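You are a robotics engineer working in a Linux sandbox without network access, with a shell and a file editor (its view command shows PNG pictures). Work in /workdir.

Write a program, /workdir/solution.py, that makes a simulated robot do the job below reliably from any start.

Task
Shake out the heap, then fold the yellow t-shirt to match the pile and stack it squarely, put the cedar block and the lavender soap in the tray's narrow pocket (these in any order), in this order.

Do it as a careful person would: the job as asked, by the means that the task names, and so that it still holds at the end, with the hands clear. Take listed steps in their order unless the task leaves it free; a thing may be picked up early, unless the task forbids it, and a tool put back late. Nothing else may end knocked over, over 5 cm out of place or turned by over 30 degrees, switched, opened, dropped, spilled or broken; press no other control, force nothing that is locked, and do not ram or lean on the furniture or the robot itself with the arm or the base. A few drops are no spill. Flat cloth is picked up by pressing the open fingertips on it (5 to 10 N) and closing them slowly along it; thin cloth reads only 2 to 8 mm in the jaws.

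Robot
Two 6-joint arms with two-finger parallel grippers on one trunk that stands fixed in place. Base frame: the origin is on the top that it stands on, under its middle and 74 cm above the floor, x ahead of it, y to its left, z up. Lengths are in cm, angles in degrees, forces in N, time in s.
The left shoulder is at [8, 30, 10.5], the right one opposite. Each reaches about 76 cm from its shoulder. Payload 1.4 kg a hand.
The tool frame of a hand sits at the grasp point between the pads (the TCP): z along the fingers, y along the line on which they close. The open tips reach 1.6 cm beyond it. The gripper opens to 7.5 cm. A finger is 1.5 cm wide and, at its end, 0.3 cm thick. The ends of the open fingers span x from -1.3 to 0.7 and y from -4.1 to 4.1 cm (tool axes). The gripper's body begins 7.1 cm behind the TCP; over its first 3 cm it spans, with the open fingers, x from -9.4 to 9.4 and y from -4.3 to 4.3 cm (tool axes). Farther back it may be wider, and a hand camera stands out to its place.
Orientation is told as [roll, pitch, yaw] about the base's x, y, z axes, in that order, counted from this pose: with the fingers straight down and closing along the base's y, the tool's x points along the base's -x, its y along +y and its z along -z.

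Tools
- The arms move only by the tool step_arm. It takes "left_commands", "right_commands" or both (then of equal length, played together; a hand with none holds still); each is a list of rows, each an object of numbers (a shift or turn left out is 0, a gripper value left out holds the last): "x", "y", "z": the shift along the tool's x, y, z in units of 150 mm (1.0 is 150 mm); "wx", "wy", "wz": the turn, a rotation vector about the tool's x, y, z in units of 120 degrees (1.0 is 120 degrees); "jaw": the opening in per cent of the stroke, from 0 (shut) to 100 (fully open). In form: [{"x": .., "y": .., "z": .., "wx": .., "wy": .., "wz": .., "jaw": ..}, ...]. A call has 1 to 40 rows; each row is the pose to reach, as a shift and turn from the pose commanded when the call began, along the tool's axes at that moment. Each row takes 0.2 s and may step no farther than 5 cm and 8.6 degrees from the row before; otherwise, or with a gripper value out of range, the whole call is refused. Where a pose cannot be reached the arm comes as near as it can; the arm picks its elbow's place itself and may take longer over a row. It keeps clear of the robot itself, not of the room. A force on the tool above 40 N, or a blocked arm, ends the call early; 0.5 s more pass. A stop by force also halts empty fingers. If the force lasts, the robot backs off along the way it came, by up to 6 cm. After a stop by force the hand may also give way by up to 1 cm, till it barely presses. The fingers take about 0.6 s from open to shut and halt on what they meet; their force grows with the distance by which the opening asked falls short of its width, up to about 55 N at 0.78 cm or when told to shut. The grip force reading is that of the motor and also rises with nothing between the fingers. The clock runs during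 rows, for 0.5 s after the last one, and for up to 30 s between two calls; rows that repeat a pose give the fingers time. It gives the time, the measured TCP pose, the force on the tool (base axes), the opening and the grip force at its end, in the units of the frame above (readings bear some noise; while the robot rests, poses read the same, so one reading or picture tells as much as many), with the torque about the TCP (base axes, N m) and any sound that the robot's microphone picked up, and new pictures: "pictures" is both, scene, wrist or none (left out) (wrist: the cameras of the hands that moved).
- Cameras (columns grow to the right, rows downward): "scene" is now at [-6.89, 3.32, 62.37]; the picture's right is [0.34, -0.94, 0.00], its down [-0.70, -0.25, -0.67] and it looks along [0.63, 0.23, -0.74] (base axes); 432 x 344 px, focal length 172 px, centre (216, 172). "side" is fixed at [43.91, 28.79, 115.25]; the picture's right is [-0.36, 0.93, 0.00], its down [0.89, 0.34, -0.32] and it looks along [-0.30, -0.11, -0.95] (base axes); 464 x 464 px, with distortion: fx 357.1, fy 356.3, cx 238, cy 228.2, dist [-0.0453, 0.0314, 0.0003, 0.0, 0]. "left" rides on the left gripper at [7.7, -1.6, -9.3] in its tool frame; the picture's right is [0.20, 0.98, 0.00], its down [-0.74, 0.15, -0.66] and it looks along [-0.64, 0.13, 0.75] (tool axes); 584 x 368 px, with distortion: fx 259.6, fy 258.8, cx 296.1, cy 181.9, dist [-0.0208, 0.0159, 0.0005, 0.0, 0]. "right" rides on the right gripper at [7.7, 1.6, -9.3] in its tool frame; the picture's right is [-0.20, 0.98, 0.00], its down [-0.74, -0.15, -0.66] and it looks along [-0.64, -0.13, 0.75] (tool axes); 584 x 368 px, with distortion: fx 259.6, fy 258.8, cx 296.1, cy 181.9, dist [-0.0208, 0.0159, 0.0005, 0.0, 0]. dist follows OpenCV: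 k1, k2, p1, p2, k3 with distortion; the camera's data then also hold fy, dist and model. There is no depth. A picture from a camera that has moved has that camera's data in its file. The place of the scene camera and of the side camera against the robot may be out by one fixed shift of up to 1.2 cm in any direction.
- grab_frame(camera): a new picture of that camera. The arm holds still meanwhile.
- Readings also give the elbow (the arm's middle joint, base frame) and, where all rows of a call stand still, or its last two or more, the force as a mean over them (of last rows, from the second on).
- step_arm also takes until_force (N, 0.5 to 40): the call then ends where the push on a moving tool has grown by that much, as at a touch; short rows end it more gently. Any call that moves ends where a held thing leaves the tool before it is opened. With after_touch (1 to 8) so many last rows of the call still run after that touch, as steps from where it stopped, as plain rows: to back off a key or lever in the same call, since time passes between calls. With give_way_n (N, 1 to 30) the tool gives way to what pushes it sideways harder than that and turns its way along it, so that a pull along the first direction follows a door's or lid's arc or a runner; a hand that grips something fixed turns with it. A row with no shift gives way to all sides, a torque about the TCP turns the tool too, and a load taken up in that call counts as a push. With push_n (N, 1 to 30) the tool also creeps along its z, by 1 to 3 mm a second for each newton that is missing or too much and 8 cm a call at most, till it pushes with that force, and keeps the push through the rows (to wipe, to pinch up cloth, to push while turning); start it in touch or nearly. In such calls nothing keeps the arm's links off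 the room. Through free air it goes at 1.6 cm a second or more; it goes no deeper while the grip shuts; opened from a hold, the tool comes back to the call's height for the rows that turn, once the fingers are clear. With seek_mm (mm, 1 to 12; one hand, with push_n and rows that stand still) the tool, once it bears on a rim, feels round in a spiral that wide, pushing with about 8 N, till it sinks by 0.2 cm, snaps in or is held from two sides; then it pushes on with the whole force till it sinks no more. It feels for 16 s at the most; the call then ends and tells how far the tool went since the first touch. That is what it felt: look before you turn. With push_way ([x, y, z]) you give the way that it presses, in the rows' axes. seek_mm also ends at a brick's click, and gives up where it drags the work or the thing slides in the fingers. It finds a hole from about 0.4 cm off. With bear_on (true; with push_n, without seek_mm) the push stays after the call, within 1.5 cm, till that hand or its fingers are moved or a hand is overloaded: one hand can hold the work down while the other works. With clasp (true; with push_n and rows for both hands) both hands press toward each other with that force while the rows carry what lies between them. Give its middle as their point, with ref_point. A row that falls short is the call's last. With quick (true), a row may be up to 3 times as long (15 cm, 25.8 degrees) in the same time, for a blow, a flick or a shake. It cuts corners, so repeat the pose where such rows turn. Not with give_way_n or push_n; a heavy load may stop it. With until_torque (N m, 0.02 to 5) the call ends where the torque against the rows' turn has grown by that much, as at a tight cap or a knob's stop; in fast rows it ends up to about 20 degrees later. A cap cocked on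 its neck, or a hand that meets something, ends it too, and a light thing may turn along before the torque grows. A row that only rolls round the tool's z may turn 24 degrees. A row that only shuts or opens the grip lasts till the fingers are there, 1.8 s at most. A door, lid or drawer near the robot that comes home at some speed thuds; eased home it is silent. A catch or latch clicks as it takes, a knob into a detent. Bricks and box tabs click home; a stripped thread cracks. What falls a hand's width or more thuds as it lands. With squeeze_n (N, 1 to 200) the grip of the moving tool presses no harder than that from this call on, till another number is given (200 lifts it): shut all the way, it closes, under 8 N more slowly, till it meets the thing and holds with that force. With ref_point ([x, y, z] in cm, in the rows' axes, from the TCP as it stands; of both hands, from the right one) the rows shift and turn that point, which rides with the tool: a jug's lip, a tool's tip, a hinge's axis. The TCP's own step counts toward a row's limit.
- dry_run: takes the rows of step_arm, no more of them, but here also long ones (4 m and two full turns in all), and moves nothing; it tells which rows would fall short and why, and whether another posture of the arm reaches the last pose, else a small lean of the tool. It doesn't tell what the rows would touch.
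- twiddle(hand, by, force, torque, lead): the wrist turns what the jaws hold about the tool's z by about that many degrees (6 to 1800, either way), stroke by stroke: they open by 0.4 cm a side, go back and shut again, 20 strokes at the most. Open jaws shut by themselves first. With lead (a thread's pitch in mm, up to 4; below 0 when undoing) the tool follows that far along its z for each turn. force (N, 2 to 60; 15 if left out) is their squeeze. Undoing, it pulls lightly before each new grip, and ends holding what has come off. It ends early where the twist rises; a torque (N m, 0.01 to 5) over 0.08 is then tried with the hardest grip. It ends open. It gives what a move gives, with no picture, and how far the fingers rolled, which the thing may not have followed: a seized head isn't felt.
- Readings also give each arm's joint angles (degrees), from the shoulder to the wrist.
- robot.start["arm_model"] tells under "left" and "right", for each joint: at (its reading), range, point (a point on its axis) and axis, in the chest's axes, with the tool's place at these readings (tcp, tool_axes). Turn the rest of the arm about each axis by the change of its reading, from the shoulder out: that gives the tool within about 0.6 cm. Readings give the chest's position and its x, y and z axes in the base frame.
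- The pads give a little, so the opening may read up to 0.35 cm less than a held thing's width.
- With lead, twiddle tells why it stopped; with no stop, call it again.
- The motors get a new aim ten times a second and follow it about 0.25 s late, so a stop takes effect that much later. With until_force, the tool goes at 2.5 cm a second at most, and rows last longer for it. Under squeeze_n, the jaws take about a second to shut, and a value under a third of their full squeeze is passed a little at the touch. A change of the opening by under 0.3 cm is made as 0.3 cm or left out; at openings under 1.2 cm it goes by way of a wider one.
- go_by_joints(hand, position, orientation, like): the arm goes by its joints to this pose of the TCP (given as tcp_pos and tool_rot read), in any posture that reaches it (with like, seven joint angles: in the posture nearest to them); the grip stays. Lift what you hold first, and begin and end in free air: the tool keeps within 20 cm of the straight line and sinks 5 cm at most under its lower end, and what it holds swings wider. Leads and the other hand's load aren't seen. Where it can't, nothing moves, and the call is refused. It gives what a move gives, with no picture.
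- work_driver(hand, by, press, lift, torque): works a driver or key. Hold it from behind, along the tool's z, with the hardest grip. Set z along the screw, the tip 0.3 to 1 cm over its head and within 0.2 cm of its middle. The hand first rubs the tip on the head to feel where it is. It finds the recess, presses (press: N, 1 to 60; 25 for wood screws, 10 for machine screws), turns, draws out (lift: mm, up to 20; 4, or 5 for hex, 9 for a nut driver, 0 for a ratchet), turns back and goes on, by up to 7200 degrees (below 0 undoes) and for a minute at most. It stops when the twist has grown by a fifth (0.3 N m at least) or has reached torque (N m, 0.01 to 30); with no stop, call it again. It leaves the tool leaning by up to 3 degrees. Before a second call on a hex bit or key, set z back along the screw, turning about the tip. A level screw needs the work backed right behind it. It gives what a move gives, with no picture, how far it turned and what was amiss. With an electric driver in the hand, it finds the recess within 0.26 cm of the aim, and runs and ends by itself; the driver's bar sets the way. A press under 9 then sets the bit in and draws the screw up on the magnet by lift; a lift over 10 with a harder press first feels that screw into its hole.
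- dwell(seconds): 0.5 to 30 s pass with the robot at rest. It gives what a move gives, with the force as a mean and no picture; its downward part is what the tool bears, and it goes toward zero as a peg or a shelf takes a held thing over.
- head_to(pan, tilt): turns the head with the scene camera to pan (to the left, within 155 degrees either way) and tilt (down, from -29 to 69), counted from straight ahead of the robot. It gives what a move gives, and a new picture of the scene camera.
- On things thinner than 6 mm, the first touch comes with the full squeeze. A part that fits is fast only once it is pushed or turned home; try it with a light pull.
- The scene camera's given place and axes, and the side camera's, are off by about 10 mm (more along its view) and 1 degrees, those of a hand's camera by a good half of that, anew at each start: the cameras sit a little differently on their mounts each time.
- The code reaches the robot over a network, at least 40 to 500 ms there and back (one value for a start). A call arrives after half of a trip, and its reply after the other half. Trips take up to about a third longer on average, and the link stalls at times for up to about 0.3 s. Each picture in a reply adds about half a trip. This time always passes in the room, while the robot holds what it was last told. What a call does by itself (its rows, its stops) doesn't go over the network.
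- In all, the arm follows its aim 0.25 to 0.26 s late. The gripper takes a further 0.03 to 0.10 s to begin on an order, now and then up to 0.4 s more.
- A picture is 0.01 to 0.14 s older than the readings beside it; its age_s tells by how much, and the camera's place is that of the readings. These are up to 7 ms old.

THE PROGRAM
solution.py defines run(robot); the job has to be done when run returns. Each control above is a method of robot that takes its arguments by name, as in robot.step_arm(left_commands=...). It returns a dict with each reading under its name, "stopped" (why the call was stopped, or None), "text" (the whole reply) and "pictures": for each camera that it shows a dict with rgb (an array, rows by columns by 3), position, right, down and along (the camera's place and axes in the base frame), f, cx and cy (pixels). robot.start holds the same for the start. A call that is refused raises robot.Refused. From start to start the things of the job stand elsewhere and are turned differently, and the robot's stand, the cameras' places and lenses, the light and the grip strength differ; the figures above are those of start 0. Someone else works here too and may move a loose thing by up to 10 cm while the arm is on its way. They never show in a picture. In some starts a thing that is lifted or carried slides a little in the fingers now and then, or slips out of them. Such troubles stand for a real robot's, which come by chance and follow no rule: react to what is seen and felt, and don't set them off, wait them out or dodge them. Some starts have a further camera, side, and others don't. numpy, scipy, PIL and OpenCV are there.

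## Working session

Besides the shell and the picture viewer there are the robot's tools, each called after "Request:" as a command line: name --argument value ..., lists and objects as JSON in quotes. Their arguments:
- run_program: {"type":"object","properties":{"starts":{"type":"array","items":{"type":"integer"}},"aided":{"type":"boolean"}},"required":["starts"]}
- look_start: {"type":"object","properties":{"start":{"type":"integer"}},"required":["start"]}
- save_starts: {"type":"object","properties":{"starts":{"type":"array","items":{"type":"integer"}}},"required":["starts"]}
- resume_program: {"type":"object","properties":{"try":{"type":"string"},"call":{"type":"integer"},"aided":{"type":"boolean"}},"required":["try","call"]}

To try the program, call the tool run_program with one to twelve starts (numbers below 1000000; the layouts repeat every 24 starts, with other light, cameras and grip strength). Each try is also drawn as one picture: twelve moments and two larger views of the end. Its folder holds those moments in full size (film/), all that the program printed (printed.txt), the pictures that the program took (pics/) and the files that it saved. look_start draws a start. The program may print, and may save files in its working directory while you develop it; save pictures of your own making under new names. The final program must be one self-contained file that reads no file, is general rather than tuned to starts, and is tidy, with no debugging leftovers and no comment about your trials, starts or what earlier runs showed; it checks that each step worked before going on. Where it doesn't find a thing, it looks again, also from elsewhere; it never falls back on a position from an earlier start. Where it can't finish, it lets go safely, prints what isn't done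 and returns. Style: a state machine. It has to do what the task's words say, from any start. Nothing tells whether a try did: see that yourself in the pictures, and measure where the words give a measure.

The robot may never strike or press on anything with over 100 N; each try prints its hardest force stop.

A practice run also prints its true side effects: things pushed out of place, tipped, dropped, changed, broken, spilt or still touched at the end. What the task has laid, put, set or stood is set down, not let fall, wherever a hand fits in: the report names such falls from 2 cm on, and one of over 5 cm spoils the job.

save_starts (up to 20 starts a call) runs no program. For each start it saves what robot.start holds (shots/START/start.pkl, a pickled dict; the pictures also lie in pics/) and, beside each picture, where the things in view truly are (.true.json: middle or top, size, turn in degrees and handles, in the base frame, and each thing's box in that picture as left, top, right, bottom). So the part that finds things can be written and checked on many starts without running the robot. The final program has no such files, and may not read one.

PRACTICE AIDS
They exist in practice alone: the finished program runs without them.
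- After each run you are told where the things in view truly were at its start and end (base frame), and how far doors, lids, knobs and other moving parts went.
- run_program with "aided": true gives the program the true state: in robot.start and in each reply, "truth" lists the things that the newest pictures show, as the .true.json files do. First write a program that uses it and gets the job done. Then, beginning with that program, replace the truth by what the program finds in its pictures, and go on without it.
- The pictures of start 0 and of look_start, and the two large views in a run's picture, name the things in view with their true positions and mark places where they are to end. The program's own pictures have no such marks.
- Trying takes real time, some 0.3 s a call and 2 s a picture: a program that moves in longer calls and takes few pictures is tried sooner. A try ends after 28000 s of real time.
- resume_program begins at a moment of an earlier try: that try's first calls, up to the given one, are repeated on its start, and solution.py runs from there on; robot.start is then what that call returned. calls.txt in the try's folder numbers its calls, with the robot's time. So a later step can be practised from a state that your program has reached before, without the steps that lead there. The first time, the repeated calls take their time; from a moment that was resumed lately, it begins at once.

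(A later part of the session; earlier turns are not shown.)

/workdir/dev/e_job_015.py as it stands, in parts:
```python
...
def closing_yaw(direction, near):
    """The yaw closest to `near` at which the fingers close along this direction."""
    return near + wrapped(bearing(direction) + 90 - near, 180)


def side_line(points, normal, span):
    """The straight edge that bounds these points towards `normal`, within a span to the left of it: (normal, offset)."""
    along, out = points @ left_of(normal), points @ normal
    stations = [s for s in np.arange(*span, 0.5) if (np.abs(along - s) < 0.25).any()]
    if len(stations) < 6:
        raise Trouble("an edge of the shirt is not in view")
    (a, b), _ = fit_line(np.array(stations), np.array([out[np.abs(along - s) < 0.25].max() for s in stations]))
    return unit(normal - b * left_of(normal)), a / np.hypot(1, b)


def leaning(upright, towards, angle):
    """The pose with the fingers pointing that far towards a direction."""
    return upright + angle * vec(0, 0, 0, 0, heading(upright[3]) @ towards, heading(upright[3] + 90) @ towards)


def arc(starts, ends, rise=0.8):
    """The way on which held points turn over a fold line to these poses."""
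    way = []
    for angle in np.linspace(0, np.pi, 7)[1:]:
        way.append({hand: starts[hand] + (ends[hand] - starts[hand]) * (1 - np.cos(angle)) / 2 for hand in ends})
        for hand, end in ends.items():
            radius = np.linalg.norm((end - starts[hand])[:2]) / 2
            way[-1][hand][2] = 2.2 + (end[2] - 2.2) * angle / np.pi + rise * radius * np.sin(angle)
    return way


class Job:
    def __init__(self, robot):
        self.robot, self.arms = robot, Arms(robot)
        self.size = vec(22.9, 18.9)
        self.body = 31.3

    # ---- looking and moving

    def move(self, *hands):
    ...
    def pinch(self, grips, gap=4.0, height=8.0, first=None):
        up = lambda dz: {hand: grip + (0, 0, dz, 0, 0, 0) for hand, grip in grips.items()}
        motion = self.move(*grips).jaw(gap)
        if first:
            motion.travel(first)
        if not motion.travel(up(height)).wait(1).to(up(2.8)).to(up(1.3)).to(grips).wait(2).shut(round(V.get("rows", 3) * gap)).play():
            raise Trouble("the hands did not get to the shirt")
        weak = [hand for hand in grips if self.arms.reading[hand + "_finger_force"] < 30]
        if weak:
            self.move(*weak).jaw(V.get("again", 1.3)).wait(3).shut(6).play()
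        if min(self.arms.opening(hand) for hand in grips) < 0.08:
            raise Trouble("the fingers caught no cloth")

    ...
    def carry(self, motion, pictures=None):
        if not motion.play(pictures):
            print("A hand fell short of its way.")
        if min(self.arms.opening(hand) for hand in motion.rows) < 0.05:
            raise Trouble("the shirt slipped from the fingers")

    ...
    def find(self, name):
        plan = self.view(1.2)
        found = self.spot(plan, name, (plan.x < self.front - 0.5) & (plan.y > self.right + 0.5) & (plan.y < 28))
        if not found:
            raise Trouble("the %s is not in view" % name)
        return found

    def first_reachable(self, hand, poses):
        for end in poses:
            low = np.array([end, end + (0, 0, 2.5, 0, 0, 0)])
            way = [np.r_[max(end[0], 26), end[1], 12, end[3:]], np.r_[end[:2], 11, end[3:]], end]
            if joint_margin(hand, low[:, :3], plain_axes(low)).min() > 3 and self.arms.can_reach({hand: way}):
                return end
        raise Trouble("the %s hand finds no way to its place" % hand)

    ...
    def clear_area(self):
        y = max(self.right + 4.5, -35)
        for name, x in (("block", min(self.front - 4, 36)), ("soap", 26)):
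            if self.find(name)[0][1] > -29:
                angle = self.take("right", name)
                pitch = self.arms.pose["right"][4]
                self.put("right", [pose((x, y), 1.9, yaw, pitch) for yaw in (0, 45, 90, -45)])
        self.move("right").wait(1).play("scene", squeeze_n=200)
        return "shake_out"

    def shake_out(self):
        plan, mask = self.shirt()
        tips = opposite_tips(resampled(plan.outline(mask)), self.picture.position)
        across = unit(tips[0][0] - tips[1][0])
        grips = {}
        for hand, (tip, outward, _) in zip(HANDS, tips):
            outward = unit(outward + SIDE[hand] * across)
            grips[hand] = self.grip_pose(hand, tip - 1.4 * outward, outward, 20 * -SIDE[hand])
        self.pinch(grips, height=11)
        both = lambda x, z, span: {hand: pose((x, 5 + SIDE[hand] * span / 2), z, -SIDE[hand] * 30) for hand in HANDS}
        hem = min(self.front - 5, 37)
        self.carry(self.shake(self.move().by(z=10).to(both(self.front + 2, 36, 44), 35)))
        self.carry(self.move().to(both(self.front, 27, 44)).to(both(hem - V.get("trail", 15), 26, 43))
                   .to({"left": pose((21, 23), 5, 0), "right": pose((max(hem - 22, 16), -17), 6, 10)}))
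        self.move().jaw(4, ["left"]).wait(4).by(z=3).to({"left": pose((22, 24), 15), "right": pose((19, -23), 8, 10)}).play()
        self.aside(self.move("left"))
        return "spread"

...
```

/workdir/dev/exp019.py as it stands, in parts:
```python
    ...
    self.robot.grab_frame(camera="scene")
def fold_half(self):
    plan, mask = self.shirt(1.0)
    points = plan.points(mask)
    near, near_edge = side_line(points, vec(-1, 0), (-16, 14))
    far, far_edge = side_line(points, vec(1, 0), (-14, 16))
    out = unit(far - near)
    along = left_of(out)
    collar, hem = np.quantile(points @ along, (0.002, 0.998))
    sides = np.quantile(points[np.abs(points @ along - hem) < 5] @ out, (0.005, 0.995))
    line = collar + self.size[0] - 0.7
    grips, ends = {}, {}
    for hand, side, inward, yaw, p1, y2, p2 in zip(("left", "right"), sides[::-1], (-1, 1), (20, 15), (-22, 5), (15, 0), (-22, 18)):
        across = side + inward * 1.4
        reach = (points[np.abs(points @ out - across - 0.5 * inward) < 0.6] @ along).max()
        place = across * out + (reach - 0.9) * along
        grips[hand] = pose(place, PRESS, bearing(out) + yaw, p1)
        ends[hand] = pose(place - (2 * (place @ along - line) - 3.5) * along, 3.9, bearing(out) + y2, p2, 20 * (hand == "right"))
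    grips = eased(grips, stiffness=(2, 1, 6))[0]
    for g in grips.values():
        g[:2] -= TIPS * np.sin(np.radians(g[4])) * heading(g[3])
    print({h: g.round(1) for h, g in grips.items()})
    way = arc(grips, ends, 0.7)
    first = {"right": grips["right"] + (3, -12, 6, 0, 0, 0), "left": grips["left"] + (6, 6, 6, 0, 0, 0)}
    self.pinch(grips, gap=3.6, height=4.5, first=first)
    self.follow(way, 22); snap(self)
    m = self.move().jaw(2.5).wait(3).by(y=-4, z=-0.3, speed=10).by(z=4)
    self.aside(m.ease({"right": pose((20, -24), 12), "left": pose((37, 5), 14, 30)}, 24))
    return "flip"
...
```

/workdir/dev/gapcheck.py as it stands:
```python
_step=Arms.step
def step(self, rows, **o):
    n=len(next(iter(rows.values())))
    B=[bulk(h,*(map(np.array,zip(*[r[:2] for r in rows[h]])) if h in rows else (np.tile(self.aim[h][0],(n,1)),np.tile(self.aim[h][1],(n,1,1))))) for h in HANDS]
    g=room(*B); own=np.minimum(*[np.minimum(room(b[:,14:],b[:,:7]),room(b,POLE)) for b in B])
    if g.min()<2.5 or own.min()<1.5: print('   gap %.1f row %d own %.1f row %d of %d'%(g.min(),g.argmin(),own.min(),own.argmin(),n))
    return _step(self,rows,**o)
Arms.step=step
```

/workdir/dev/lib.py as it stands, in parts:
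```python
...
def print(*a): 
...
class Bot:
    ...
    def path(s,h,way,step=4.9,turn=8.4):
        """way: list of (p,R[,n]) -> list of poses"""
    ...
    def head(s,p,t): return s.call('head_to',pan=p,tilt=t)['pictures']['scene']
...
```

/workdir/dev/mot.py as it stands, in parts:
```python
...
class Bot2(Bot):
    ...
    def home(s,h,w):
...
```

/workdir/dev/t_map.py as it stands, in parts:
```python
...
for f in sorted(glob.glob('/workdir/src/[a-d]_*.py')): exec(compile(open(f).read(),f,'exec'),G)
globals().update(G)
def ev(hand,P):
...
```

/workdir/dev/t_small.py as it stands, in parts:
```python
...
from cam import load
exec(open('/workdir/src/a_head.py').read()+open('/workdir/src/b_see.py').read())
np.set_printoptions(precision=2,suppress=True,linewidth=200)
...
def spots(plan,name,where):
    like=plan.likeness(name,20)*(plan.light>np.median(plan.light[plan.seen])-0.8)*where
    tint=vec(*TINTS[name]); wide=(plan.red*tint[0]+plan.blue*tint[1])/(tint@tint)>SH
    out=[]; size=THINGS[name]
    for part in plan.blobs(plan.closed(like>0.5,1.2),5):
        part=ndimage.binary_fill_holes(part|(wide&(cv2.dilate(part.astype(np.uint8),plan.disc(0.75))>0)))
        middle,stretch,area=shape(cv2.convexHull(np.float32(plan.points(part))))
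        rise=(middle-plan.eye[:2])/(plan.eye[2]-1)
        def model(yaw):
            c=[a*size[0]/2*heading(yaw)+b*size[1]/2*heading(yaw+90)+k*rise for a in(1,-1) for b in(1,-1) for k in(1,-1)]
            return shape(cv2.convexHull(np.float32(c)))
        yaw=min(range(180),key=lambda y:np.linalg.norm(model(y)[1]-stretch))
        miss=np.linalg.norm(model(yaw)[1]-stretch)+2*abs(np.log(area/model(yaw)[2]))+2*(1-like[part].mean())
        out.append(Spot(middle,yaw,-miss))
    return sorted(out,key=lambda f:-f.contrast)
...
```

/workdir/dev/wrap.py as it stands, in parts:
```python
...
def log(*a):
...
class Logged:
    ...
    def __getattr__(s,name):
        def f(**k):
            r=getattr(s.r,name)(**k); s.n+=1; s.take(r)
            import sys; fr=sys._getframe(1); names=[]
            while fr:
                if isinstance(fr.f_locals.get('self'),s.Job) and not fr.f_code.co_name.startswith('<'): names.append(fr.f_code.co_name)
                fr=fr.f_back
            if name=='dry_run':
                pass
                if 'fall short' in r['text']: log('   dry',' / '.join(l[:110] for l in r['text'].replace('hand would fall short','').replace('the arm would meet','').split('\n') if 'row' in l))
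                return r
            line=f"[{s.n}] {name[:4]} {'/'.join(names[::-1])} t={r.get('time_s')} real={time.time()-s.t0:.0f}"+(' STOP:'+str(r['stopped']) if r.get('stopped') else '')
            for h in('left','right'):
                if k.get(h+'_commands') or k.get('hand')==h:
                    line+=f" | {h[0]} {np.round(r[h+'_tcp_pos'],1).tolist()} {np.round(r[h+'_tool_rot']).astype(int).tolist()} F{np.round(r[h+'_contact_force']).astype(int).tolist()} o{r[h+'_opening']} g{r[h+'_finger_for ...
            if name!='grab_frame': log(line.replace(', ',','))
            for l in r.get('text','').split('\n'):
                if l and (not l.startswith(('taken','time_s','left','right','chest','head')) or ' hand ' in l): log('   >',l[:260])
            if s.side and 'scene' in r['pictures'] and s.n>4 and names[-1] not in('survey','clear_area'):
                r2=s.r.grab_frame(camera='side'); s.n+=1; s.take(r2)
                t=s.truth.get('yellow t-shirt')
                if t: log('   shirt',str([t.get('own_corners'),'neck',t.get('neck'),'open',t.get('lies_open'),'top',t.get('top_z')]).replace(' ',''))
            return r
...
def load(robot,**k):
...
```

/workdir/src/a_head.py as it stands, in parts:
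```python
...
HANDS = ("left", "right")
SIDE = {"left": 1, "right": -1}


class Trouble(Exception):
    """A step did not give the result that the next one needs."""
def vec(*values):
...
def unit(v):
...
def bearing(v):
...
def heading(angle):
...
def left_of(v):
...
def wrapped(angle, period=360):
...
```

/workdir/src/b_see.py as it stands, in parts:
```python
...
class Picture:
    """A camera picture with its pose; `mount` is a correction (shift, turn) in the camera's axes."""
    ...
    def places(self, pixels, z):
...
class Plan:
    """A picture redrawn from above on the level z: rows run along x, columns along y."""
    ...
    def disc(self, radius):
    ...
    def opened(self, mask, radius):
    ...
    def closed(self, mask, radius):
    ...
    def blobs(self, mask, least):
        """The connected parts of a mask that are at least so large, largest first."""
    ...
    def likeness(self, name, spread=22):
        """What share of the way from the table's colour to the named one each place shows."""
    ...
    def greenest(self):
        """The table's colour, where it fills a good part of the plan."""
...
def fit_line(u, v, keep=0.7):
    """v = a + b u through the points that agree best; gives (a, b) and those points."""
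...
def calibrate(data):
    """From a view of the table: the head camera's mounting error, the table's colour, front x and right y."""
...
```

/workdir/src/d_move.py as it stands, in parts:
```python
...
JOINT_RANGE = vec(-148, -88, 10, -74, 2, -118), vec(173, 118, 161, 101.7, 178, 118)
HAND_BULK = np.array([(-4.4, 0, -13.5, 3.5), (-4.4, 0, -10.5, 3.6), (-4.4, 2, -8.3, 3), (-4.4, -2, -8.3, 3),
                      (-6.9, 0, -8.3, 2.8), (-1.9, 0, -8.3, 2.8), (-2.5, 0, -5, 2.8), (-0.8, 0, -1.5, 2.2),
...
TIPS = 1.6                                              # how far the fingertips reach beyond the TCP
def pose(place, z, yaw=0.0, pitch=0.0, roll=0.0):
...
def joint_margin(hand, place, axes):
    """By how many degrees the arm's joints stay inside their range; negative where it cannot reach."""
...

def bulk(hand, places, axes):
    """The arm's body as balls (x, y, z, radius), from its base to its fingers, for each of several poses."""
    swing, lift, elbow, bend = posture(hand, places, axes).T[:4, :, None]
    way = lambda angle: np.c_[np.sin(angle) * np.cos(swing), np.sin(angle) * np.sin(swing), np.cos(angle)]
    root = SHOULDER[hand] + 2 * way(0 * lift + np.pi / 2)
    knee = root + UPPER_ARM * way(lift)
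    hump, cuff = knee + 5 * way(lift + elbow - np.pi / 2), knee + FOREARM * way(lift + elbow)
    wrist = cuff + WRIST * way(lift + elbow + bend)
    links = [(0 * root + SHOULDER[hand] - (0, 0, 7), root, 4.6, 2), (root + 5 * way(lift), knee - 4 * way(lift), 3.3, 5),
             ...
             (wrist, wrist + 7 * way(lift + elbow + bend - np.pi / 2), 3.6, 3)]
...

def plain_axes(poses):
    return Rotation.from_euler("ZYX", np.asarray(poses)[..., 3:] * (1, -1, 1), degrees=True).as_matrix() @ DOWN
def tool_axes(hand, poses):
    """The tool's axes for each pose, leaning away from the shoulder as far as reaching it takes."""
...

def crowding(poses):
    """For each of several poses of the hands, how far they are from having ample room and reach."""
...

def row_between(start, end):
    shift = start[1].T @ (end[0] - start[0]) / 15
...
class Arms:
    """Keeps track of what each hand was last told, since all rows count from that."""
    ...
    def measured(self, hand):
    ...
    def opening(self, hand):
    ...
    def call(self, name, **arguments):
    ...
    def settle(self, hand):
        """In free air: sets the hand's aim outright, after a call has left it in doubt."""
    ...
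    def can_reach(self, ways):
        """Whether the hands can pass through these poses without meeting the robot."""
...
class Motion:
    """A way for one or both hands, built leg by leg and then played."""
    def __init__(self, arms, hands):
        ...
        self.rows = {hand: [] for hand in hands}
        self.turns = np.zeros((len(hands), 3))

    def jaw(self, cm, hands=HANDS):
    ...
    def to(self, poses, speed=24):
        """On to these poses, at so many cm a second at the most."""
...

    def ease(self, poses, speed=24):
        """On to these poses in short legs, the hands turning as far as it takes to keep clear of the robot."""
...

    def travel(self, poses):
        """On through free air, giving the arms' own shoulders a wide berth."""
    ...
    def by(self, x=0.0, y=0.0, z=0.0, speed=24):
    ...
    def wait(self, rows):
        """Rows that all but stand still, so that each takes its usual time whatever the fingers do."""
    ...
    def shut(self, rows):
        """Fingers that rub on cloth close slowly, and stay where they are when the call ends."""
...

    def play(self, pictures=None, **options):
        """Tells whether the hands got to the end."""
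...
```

```bash
cd /workdir; cp src/e_job.py dev/e_job_019.py; python3 - <<'E'
import re
p='src/d_move.py'; s=open(p).read()
def cut(s,a,b):
    i=s.index(a); j=s.index(b,i); return s[:i]+s[j:], s[i:j]
s,c1=cut(s,'HAND_BULK =','TIPS =')
s,c2=cut(s,'def bulk(','def plain_axes')
s,c3=cut(s,'def crowding(','def row_between')
s,c4=cut(s,'    def ease(','    def travel(')
s=s.replace("        self.turns = np.zeros((len(hands), 3))\n","")
s=s.replace('''def row_between(''','''def by_tips(hand, wanted):
    """The pose that brings the fingertips, rather than the TCP, over the wanted place."""
    return wanted - np.r_[TIPS * tool_axes(hand, wanted[None])[0, :2, 2], 0, 0, 0, 0]


def row_between(''')
open(p,'w').write(s)
open('dev/bulk.py','w').write(c1+c2)
g=open('dev/gapcheck.py').read(); open('dev/gapcheck.py','w').write("exec(open('/workdir/dev/bulk.py').read())\n"+g.replace("g.min()<2.5 or own.min()<1.5","g.min()<3 or own.min()<0.5"))
t=open('dev/t_map.py').read(); open('dev/t_map.py','w').write(t.replace("globals().update(G)","exec(open('/workdir/dev/bulk.py').read(),G); globals().update(G)"))

p='src/c_shape.py'; s=open(p).read()
s+='''

def side_line(points, normal, span):
    """The straight edge that bounds these points towards `normal`, within a span to the left of it: (normal, offset)."""
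    along, out = points @ left_of(normal), points @ normal
    stations = [s for s in np.arange(*span, 0.5) if (np.abs(along - s) < 0.25).any()]
    if len(stations) < 6:
        raise Trouble("an edge of the shirt is not in view")
    (a, b), _ = fit_line(np.array(stations), np.array([out[np.abs(along - s) < 0.25].max() for s in stations]))
    return unit(normal - b * left_of(normal)), a / np.hypot(1, b)


def hull_moments(points):
    """The middle, the stretch (two numbers for its amount and direction) and the area of the points' hull."""
    m = cv2.moments(cv2.convexHull(np.float32(points)))
    area = m["m00"] + 1e-9
    return vec(m["m10"], m["m01"]) / area, vec(m["mu20"] - m["mu02"], 2 * m["mu11"]) / area, area


def small_things(plan, name, where):
    """What looks like the named thing, as (misfit, middle, yaw of its length), the best match first."""
    length, width, height = THINGS[name]
    like = plan.likeness(name, 20) * (plan.light > np.median(plan.light[plan.seen]) - 0.8) * where
    tinted, found = plan.likeness(name, 90) > 0.5, []
    for part in plan.blobs(plan.closed(like > 0.5, 1.2), 5):
        part = ndimage.binary_fill_holes(part | tinted & (cv2.dilate(part.astype(np.uint8), plan.disc(0.75)) > 0))
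        middle, stretch, area = hull_moments(plan.points(part))
        rise = (middle - plan.eye[:2]) * height / (plan.eye[2] - plan.z)
        signs = np.array([(a, b, c) for a in (-0.5, 0.5) for b in (-0.5, 0.5) for c in (-0.5, 0.5)])
        models = [hull_moments(signs @ [length * heading(yaw), width * heading(yaw + 90), rise]) for yaw in range(180)]
        misses = [np.linalg.norm(model[1] - stretch) + 2 * abs(np.log(area / model[2])) for model in models]
        found.append((min(misses) + 2 * (1 - like[part].mean()), middle, int(np.argmin(misses))))
    return sorted(found, key=lambda thing: thing[0])
'''
open(p,'w').write(s)
p='src/a_head.py'; s=open(p).read()
s=s.replace('''SIDE = {"left": 1, "right": -1}
''','''SIDE = {"left": 1, "right": -1}
THINGS = {"block": (5.0, 3.2, 2.0), "soap": (5.6, 3.4, 2.0)}    # length, width and height
''')
open(p,'w').write(s)
E
cat > src/e_job.py <<'E'


# ---------------------------------------------------------------- the job

WATCH, TRAY_WATCH = (0, 56), (52, 46)                   # head pan and tilt for the work area and the tray's place
ASIDE = {hand: pose((24, 42 * SIDE[hand]), 15) for hand in HANDS}
PRESS = 0.7                                             # a TCP aim this low presses the tips on the table
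GRASP = 1.9                                             # TCP height for the block and the soap
TRAY, RIM, FLOOR = vec(35.0, 25.5), 2.6, 0.4            # the tray's length and width, its rim's and floor's height
POCKET = -14.2                                          # the narrow pocket, along the tray from its middle
PILE, PILE_TOP = vec(22.9, 18.9), 4.7
HANDOVER = vec(28, 4)                                   # where both hands reach the table at ease
V = {}

# Two hands only a folded shirt's width apart must splay to keep their wrists and cameras clear of each other.
# Share of the way, height, then yaw, pitch and roll of the left and of the right hand.
HALF_FOLD = ((0.0, PRESS, (5, -25, 0), (30, 33, 0)),
             (0.12, 9, (0, -20, -15), (20, 33, 8)),
             (0.48, 15, (-10, -12, -25), (10, 30, 8)),
             (0.85, 10, (-30, 0, -35), (6, 10, 0)),
             (1.0, 3.9, (-30, 12, -38), (4, 0, -6)))
SPLAY = {"take": ((10, -25, -8), (22, 24, 0)), "lift": ((-5, -20, -30), (10, 30, 0)),
         "turn": ((-15, 0, -35), (-5, 33, 5)), "near": ((-20, 10, -35), (-5, 30, 5)),
         "lower": ((-20, -10, -20), (-10, 28, 5)), "lay": ((-8, -25, 8), (-5, 25, 0))}


def closing_yaw(direction, near):
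    """The yaw closest to `near` at which the fingers close along this direction."""
    return near + wrapped(bearing(direction) + 90 - near, 180)


def leaning(upright, towards, angle):
    """The pose with the fingers pointing that far towards a direction."""
    return upright + angle * vec(0, 0, 0, 0, heading(upright[3]) @ towards, heading(upright[3] + 90) @ towards)


def shifted(poses, x=0.0, y=0.0, z=0.0):
    return {hand: one + (x, y, z, 0, 0, 0) for hand, one in poses.items()}


def abreast(middle, z, direction, span, splay):
    """Both hands' poses on a line of this direction, the left one ahead on it."""
    return {hand: by_tips(hand, pose(middle + SIDE[hand] * span / 2 * heading(direction), z, direction + yaw, pitch, roll))
            for hand, (yaw, pitch, roll) in zip(HANDS, splay)}


def arc(starts, ends, rise=0.8):
    """The way on which held points turn over a fold line to these poses."""
    way = []
    for angle in np.linspace(0, np.pi, 7)[1:]:
        way.append({hand: starts[hand] + (ends[hand] - starts[hand]) * (1 - np.cos(angle)) / 2 for hand in ends})
        for hand, end in ends.items():
            radius = np.linalg.norm((end - starts[hand])[:2]) / 2
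            way[-1][hand][2] = 2.2 + (end[2] - 2.2) * angle / np.pi + rise * radius * np.sin(angle)
    return way


class Job:
    def __init__(self, robot):
        self.robot, self.arms = robot, Arms(robot)
        self.size = PILE
        self.body = 31.3
        self.head, self.home, self.stowed = None, None, []

    # ---- looking

    def look(self, head=WATCH):
        """The newest picture from the head, turned this way."""
        if head != self.head:
            self.arms.call("head_to", pan=head[0], tilt=head[1])
        elif "scene" not in self.arms.reading["pictures"]:
            self.arms.call("grab_frame", camera="scene")
        self.head = head
        return self.arms.reading["pictures"]["scene"]

    def view(self, z=0.5):
        return Plan(Picture(self.look(), self.mount), (-4, max(self.front + 1.5, 50)), (self.right, 42), z, self.tint)

    def tray_view(self):
        """The tray's place at the far left, with the left arm swung out of the way."""
        self.move("left").travel({"left": pose((27, -10), 16, -30)}).wait(1).play()
        return Plan(Picture(self.look(TRAY_WATCH), self.mount), (-12, self.front + 4), (26, 84), RIM, self.tint)

    def shirt(self, z=0.5):
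        plan = self.view(z)
        parts = plan.blobs(plan.opened((plan.likeness("shirt") > 0.5) & (plan.x < self.front + 1.5), 0.3), 40)
        if not parts:
            raise Trouble("the shirt is not in view")
        return plan, ndimage.binary_fill_holes(parts[0])

    def find_pile(self, plan, give=0.0):
        like = plan.likeness("pile", 30)
        parts = plan.blobs(plan.closed(plan.opened(like > 0.5, 0.8), 3), 150)
        if not parts:
            raise Trouble("the pile is not in view")
        rough = plan.box(like, plan.points(parts[0]).mean(0), 0, PILE, (RIM, PILE_TOP), 5, 24)
        return plan.box(like, rough.middle, rough.yaw, PILE, (RIM, PILE_TOP), 2.5, 5, give)

    def find_tray(self, plan, middle, yaw):
        like = np.clip(np.hypot(plan.red, plan.blue) / 0.2, 0, 1)
        rough = plan.box(like, middle, yaw, TRAY, (0, RIM), 6, 15)
        return plan.box(like, rough.middle, rough.yaw, TRAY, (0, RIM), 1.5, 3)

    def find(self, name):
        """The middle of the block or the soap on the table, and the yaw of its length."""
        plan = self.view(1.0)
        table = (plan.x < self.front - 0.3) & (plan.y > self.right + 0.3) & (np.hypot(plan.x, plan.y) > 6)
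        found = small_things(plan, name, table)
        if not found or found[0][0] > 2.6:
            raise Trouble("the %s is not in view" % name)
        return found[0][1:]

    # ---- moving

    def move(self, *hands):
        return Motion(self.arms, hands or HANDS)

    def aside(self, motion):
        """Ends the motion with its hands out of the head camera's way."""
        hands = list(motion.rows)
        if not motion.travel({hand: ASIDE[hand] for hand in hands}).wait(1).play("scene"):
            for hand in hands:
                self.move(hand).by(x=1.5, z=max(12 - self.arms.pose[hand][2], 1)).play()
        for hand in self.arms.unsure & set(hands):
            self.arms.pose[hand] = ASIDE[hand]
            self.arms.settle(hand)

    def first_reachable(self, hand, poses):
        for end in poses:
            low = np.array([end, end + (0, 0, 2.5, 0, 0, 0)])
            way = [np.r_[max(end[0], 26), end[1], 12, end[3:]], np.r_[end[:2], 11, end[3:]], end]
            if joint_margin(hand, low[:, :3], plain_axes(low)).min() > 3 and self.arms.can_reach({hand: way}):
                return end
        raise Trouble("the %s hand finds no way to its place" % hand)

    def grip_pose(self, hand, place, direction, near):
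        pitches = (0, 10, 20, 30) if place[0] > 20 else (0, -15, -30, 10, 20)
        return self.first_reachable(hand, [pose(place, PRESS, closing_yaw(direction, near) + turn, pitch)
                                           for turn in (0, 20, -20, 40, -40, 60, -60, 180, -180) for pitch in pitches])

    def pinch(self, grips, gap=4.0, height=8.0, first=None):
        motion = self.move(*grips).jaw(gap)
        if first:
            motion.travel(first)
        motion.travel(shifted(grips, z=height)).wait(1).to(shifted(grips, z=2.8)).to(shifted(grips, z=1.3))
        if not motion.to(grips).wait(2).shut(4).play():
            raise Trouble("the hands did not get to the shirt")
        if min(self.arms.opening(hand) for hand in grips) < 0.08:
            raise Trouble("the fingers caught no cloth")

    def let_go(self, *hands, gap=3.0):
        self.aside(self.move(*hands).jaw(gap).wait(4).by(z=3, speed=12).by(z=7))

    def carry(self, motion, pictures=None):
        if not motion.play(pictures):
            print("A hand fell short of its way.")
        if min(self.arms.opening(hand) for hand in motion.rows) < 0.05:
            raise Trouble("the shirt slipped from the fingers")

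    def shake(self, motion):
        for _ in range(2):
            motion.by(z=-11, speed=60).wait(1).by(z=11, speed=60).wait(1)
        return motion

    def follow(self, way, speed=16):
        motion = self.move(*way[0])
        for poses in way:
            motion.to(poses, speed)
        self.carry(motion.wait(1), V.get("snap"))

    def take(self, hand, name, by_ends=False, pitches=(0, -15, 15, 30)):
        """Picks up a small thing; gives the angle from the hand's yaw to the thing's length."""
        place, along = self.find(name)
        yaws = [wrapped(along + turn) for turn in ((90, -90) if by_ends else (0, 180, 90, -90))]
        yaws = sorted(yaws, key=lambda yaw: abs(yaw) + 50 * (yaws.index(yaw) > 1))
        grip = self.first_reachable(hand, [pose(place, GRASP, yaw + off, pitch) for off in (0, 20, -20, 30, -30)
                                           for pitch in pitches for yaw in yaws])
        angle = wrapped(along - grip[3], 180)
        self.move(hand).jaw(7.5).travel({hand: grip + (0, 0, 9, 0, 0, 0)}).wait(1).play("wrist")
        picture, window = Picture(self.arms.reading["pictures"][hand]), [(middle - 9, middle + 9) for middle in place]
        plan = Plan(picture, *window, 1.0, Plan(picture, *window, 1.0).greenest())
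        seen = small_things(plan, name, plan.seen)
        print("take", name, place.round(1), along, [(round(a, 1), b.round(1), c) for a, b, c in seen[:2]])
        if not seen or np.linalg.norm(seen[0][1] - place) > 2.5 or abs(wrapped(seen[0][2] - along, 180)) > 25:
            raise Trouble("the %s is no longer where it was" % name)
        self.move(hand).to({hand: grip + (0, 0, 3, 0, 0, 0)}).to({hand: grip}, 10).wait(1).jaw(0).wait(6).play(squeeze_n=V.get("squeeze", 35))
        if abs(self.arms.opening(hand) - THINGS[name][int(abs(angle) < 45)]) > 0.6:
            raise Trouble("the fingers missed the %s" % name)
        return angle

    def bring(self, hand, way, speed=20):
        """Carries the held thing through these poses."""
        held, motion = self.arms.opening(hand), self.move(hand)
        for one in way:
            motion.to({hand: one}, speed)
        if not motion.wait(2).play() or self.arms.opening(hand) < held - 1:
            raise Trouble("a thing slipped from the %s hand" % hand)

    def put(self, hand, place, yaws):
        """Carries the held thing low over the table and sets it down."""
        start, low = self.arms.pose[hand], vec(0, 0, 2.8, 0, 0, 0)
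        end = self.first_reachable(hand, [pose(place, GRASP, yaw, start[4]) for yaw in yaws])
        self.bring(hand, [start + low, end + low, end + low / 3, end])
        self.let_go(hand, gap=min(self.arms.opening(hand) + 2, 7.5))

    def slide_tray(self, tray, places, yaw):
        """Takes the tray by the rim of its right side and slides its middle through these places."""
        handle = lambda middle, turn, out=0.0: pose(middle + 1.5 * heading(turn) - (TRAY[1] / 2 - 0.25 + out) * heading(turn + 90), 2.4, turn)
        wide = handle(tray.middle, tray.yaw, 0.7)
        self.move("left").jaw(4.2).travel({"left": wide + (0, 0, 11, 0, 0, 0)}).wait(1).to({"left": wide}, 15).wait(2).play()
        if self.arms.measured("left")[0][2] > 3.6:
            raise Trouble("the fingers did not get round the tray's rim")
        self.move("left").jaw(0).to({"left": handle(tray.middle, tray.yaw)}).wait(5).play(squeeze_n=200)
        if not 0.2 < self.arms.opening("left") < 1.0:
            raise Trouble("the fingers missed the tray's rim")
        motion = self.move("left")
        for place in places:
            motion.to({"left": handle(place, yaw)}, 12)
        goal = motion.pose["left"]
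        motion.wait(2).play()
        lag = goal[:2] - self.arms.measured("left")[0][:2]
        self.move("left").by(*lag, speed=6).wait(2).to({"left": goal}).jaw(3).wait(4).by(z=11).play()

    # ---- states

    def survey(self):
        self.move().by(z=4).to(ASIDE, 50).play()
        for hand in HANDS:
            self.arms.settle(hand)
        self.mount, self.tint, self.front, self.right = calibrate(self.look())
        return V.get("state", "clear_area")

    def clear_area(self):
        y = max(self.right + 4.5, -35)
        for name, x in (("block", min(self.front - 4, 36)), ("soap", 26)):
            if self.find(name)[0][1] > -30:
                self.take("right", name)
                self.put("right", (x, y), (0, 45, 90, -45))
        self.move("right").wait(1).play("scene", squeeze_n=200)
        return "shake_out"

#SHIRT#
    def fold_half(self):
        plan, mask = self.shirt(1.0)
        points = plan.points(mask)
        near, far = side_line(points, vec(-1, 0), (-14, 16))[0], side_line(points, vec(1, 0), (-16, 14))[0]
        out = unit(far - near)
        along = left_of(out)
        collar, hem = np.quantile(points @ along, (0.002, 0.998))
        sides = lambda low, high: np.quantile(points[(points @ along > low) & (points @ along < high)] @ out, (0.995, 0.005))
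        drift = sides(collar + 5, collar + 12).mean() - sides(hem - 5, hem).mean()
        line, ear = collar + V.get("length", 21.5) - 0.7, 2.6
        starts, ends = {}, {}
        for hand, side in zip(HANDS, sides(hem - 5, hem)):
            across = side - SIDE[hand] * 1.5
            reach = (points[np.abs(points @ out - across) < 0.6] @ along).max()
            starts[hand] = across * out + (reach - 0.9) * along
            ends[hand] = (across + drift) * out + (2 * line - reach + ear + V.get("bulge", 1.0)) * along
        way = [{hand: by_tips(hand, pose(starts[hand] + share * (ends[hand] - starts[hand]), z, bearing(out) + yaw, pitch, roll))
                for hand, (yaw, pitch, roll) in zip(HANDS, angles)} for share, z, *angles in HALF_FOLD]
        print("half", collar, hem, drift, starts, ends)
        self.pinch(way[0], gap=3.6, height=5, first={"right": way[0]["right"] + (5, -16, 9, 0, 0, 0), "left": way[0]["left"] + (5, 8, 9, 0, 0, 0)})
        self.follow(way[1:], 20)
        self.move().jaw(2.5).wait(3).by(y=-2.3, speed=10).play()
        self.move().by(x=0.5, z=4, speed=12).play()
        self.aside(self.move().to({"left": pose((36, 2), 15, -20), "right": pose((21, -21), 13)}))
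        return "fetch_tray"

    def fetch_tray(self):
        plan = self.tray_view()
        pile = self.find_pile(plan, 3)
        self.home = self.find_tray(plan, pile.middle - 3.4 * heading(pile.yaw), pile.yaw)
        print("far", pile, self.home)
        lane = max(self.home.middle[0], 31)
        self.slide_tray(self.home, [vec(lane, self.home.middle[1]), vec(lane, 20), vec(30, 16)], 0)
        self.aside(self.move("left"))
        return "stack"

    def stack(self):
        plan = self.view(RIM)
        pile = self.find_pile(plan)
        self.tray = self.find_tray(plan, pile.middle - 3.4 * heading(pile.yaw), pile.yaw)
        print("mid", pile, self.find_pile(plan, 3), self.tray)
        plan, mask = self.shirt(1.8)
        points = plan.points(mask)
        middle = points.mean(0)
        normal, edge = side_line(points, vec(0, 1), (-middle[0] - 7, -middle[0] + 7))
        out = -left_of(normal)
        sides = np.quantile(points[points @ normal > edge - 6] @ out, (0.005, 0.995))
        length = edge - np.quantile(points @ normal, 0.002)
        span, fold, turn = np.ptp(sides) - 3.2, sides.mean() * out + (edge - V.get("inset", 1.0)) * normal, bearing(out)
        print("packet", length, np.ptp(sides), fold, turn)
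        grips = abreast(fold, PRESS, turn, span, SPLAY["take"])
        self.pinch(grips, gap=V.get("gap", 4.6), height=7, first={"right": grips["right"] + (5, -10, 10, 0, 0, 0), "left": grips["left"] + (5, 10, 13, 0, 0, 0)})
        span += V.get("taut", 0.8)
        hang = length - 1.5
        over = lambda s, h, splay: abreast(pile.middle + s * heading(pile.yaw), PILE_TOP + TIPS + h, pile.yaw + 90, span, SPLAY[splay])
        high = PILE_TOP + TIPS + hang + 1
        self.follow([abreast(fold + (1, -2), 9, turn, span, SPLAY["take"]), abreast(fold + (3, -7), 18, 10, span, SPLAY["lift"]),
                     abreast(vec(25, -11), high, 30, span, SPLAY["lift"]), abreast(vec(22, -2), high, 70, span, SPLAY["turn"]),
                     over(-14.5, hang + 1, "near")], 16)
        last = length / 2 - V.get("ear", 1.8)
        self.follow([over(-12.5, hang - 2, "near"), over(-9, hang - 3, "near"), over(0, 9.5, "lower"), over(last - 2.5, 3.8, "lay"),
                     over(last, 2, "lay")], 12)
        motion = self.move().jaw(4).wait(3).by(x=3.5, z=0.5, speed=10).by(z=5)
        self.aside(motion.to({"left": pose((38, 30), 15, 30), "right": pose((38, -8), 15, 40)}))
        return "return_tray"

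    def return_tray(self):
        tray = self.find_tray(self.view(RIM), self.tray.middle, self.tray.yaw)
        lane = max(self.home.middle[0], 31)
        self.slide_tray(tray, [vec(lane, tray.middle[1] + 4), vec(lane, self.home.middle[1]), self.home.middle], self.home.yaw)
        self.tray = self.find_tray(self.tray_view(), self.home.middle, self.home.yaw)
        print("back", tray, self.tray)
        self.aside(self.move("left"))
        return "stow"

    def stow(self):
        waiting = [name for name in THINGS if name not in self.stowed]
        if not waiting:
            return None
        name = waiting[0]
        place, along = self.find(name)
        if place[1] < HANDOVER[1] - 10:
            angle = self.take("right", name)
            self.put("right", HANDOVER, [wrapped(90 - angle - 30, 180) + 30])
            return "stow"
        lean = 15
        self.take("left", name, by_ends=True, pitches=(lean,))
        onward, start = heading(self.tray.yaw), self.arms.pose["left"]
        floor = self.arms.measured("left")[0][2] + FLOOR
        pocket = self.tray.middle + POCKET * onward
        spot = pocket + (6 - 9 * len(self.stowed)) * left_of(onward)
        gate = pocket - 17 * left_of(onward)
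        at = lambda place, lift: pose(place, GRASP + lift, self.tray.yaw, lean)
        if gate[1] > 39:
            way = [start + (0, 0, 2.8, 0, 0, 0), at((26, 30), 2.8), at((21, gate[1] - 1), 3.5), at(gate, 4.5)]
        else:
            way = [start + (0, 0, 2.8, 0, 0, 0), at((28, 20), 2.8), at((27, 27), 10.5), at((25, 38), 10.5), at(pocket + (0, 4), 10.5)]
        self.bring("left", way + [at(spot, 4.5)])
        self.arms.call("grab_frame", camera="left")
        for shift in (0, 1.2, -1.2):
            self.bring("left", [at(spot + shift * onward, 4), at(spot + shift * onward, FLOOR - 0.1)], 8)
            if self.arms.measured("left")[0][2] < floor + 0.9:
                break
        self.move("left").jaw(self.arms.opening("left") + 1.5).wait(4).by(z=4, speed=10).by(z=7).play("wrist")
        self.aside(self.move("left"))
        self.stowed.append(name)
        return "stow"


def run(robot):
    job, state = Job(robot), "survey"
    while state:
        state = getattr(job, state)()
E
python3 - <<'E'
o=open('/workdir/dev/e_job_019.py').read(); a=o.index('    def shake_out'); b=o.index('    def fold_half')
s=open('/workdir/src/e_job.py').read().replace('#SHIRT#\n',o[a:b].replace('self.picture.position','plan.eye')); open('/workdir/src/e_job.py','w').write(s)
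E
cat > solution.py <<'E'
import sys; sys.path.insert(0,'/workdir/dev')
from wrap import *
@safe
def run(robot):
    G,R=load(robot); V=G['V']; V.update(state='fold_half',snap='scene'); log(V)
    for f in ('gapcheck',): exec(compile(open('/workdir/dev/%s.py'%f).read(),f,'exec'),G)
    G['run'](R)
E
cat dev/mock.py | head -70
```

```text
"""Kinematics-only stand-in for the robot: python3 mock.py START [program]"""
import sys,pickle,json,glob,runpy,os,copy,numpy as np
sys.path.insert(0,'/workdir/dev')
from kin import *
class Refused(Exception): pass
class Mock:
    Refused=Refused
    def __init__(s,i):
        s.start=pickle.load(open(f'/workdir/shots/{i%24}/start.pkl','rb'))
        s.start['truth']=json.load(open(f'/workdir/shots/{i%24}/pics/000_side.true.json'))['things']
        s.st={k:v for k,v in s.start.items() if k not in('pictures','arm_model')};s.st['text']=''
        s.cmd={h:(np.array(s.st[h+'_tcp_pos']),rpy(*s.st[h+'_tool_rot'])) for h in ARM}
        s.q={h:ARM[h].q0.copy() for h in ARM}
    def reply(s,pics=()):
        for h in ARM:
            p,R,_,_=ARM[h].fk(s.q[h]);s.st[h+'_tcp_pos']=[round(float(x),2) for x in p];s.st[h+'_tool_rot']=[round(float(x),1) for x in torpy(R)]
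            q=list(s.q[h]);s.st[h+'_joint angles']=q[:2]+[0]+q[2:]
        s.st['time_s']=round(s.st['time_s'],1)
        return dict(s.st,pictures={c:s.start['pictures'][c] for c in pics})
    def step_arm(s,left_commands=None,right_commands=None,pictures=None,quick=False,**k):
        m=3 if quick else 1;moved=[]
        for h,rows in(('left',left_commands),('right',right_commands)):
            if not rows: continue
            moved.append(h);assert len(rows)<=40
            p0,R0=s.cmd[h];pp,Rp=p0,R0;worst=0
            for r in rows:
                p=p0+R0@np.array([r.get(a,0) for a in'xyz'])*15;R=R0@Rot.from_rotvec(np.radians([120*r.get(a,0) for a in('wx','wy','wz')])).as_matrix()
                if np.linalg.norm(p-pp)>5*m or np.degrees(Rot.from_matrix(Rp.T@R).magnitude())>8.6*m: raise Refused('row too long')
                s.q[h],e=ARM[h].ik(p,R,s.q[h]);pp,Rp=p,R
                if e>max(.3,worst): worst=e;w=(p,torpy(R),s.q[h])
                if 'jaw' in r: s.st[h+'_opening']=max(.5,r['jaw']*.075)
            if worst: print('MOCK: falls short',h,round(worst,1),*w,file=sys.stderr)
            s.cmd[h]=(pp,Rp);n=len(rows)
        s.st['time_s']+=n*.2+.7
        return s.reply({None:[],'none':[],'scene':['scene'],'wrist':moved,'both':['scene']+moved}[pictures])
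    def go_by_joints(s,hand,position,orientation,like=None):
        q,e=ARM[hand].ik(np.array(position),rpy(*orientation),s.q[hand],200)
        if e>.1: raise Refused(f'no way {q} {e}')
        s.q[hand]=q;s.cmd[hand]=(np.array(position),rpy(*orientation));s.st['time_s']+=1.5;return s.reply()
    def head_to(s,pan,tilt): s.st['time_s']+=1.2;return s.reply(['scene'])
    def grab_frame(s,camera): return s.reply([camera])
    def dwell(s,seconds): s.st['time_s']+=seconds;return s.reply()
if __name__=='__main__':
    i=int(sys.argv[1]);d=f'/tmp/mock_start{i}';os.makedirs(d,exist_ok=True);os.chdir(d)
    m=Mock(i);runpy.run_path(sys.argv[2] if len(sys.argv)>2 else '/workdir/solution.py')['run'](m);print('mock time',m.st['time_s'])
```

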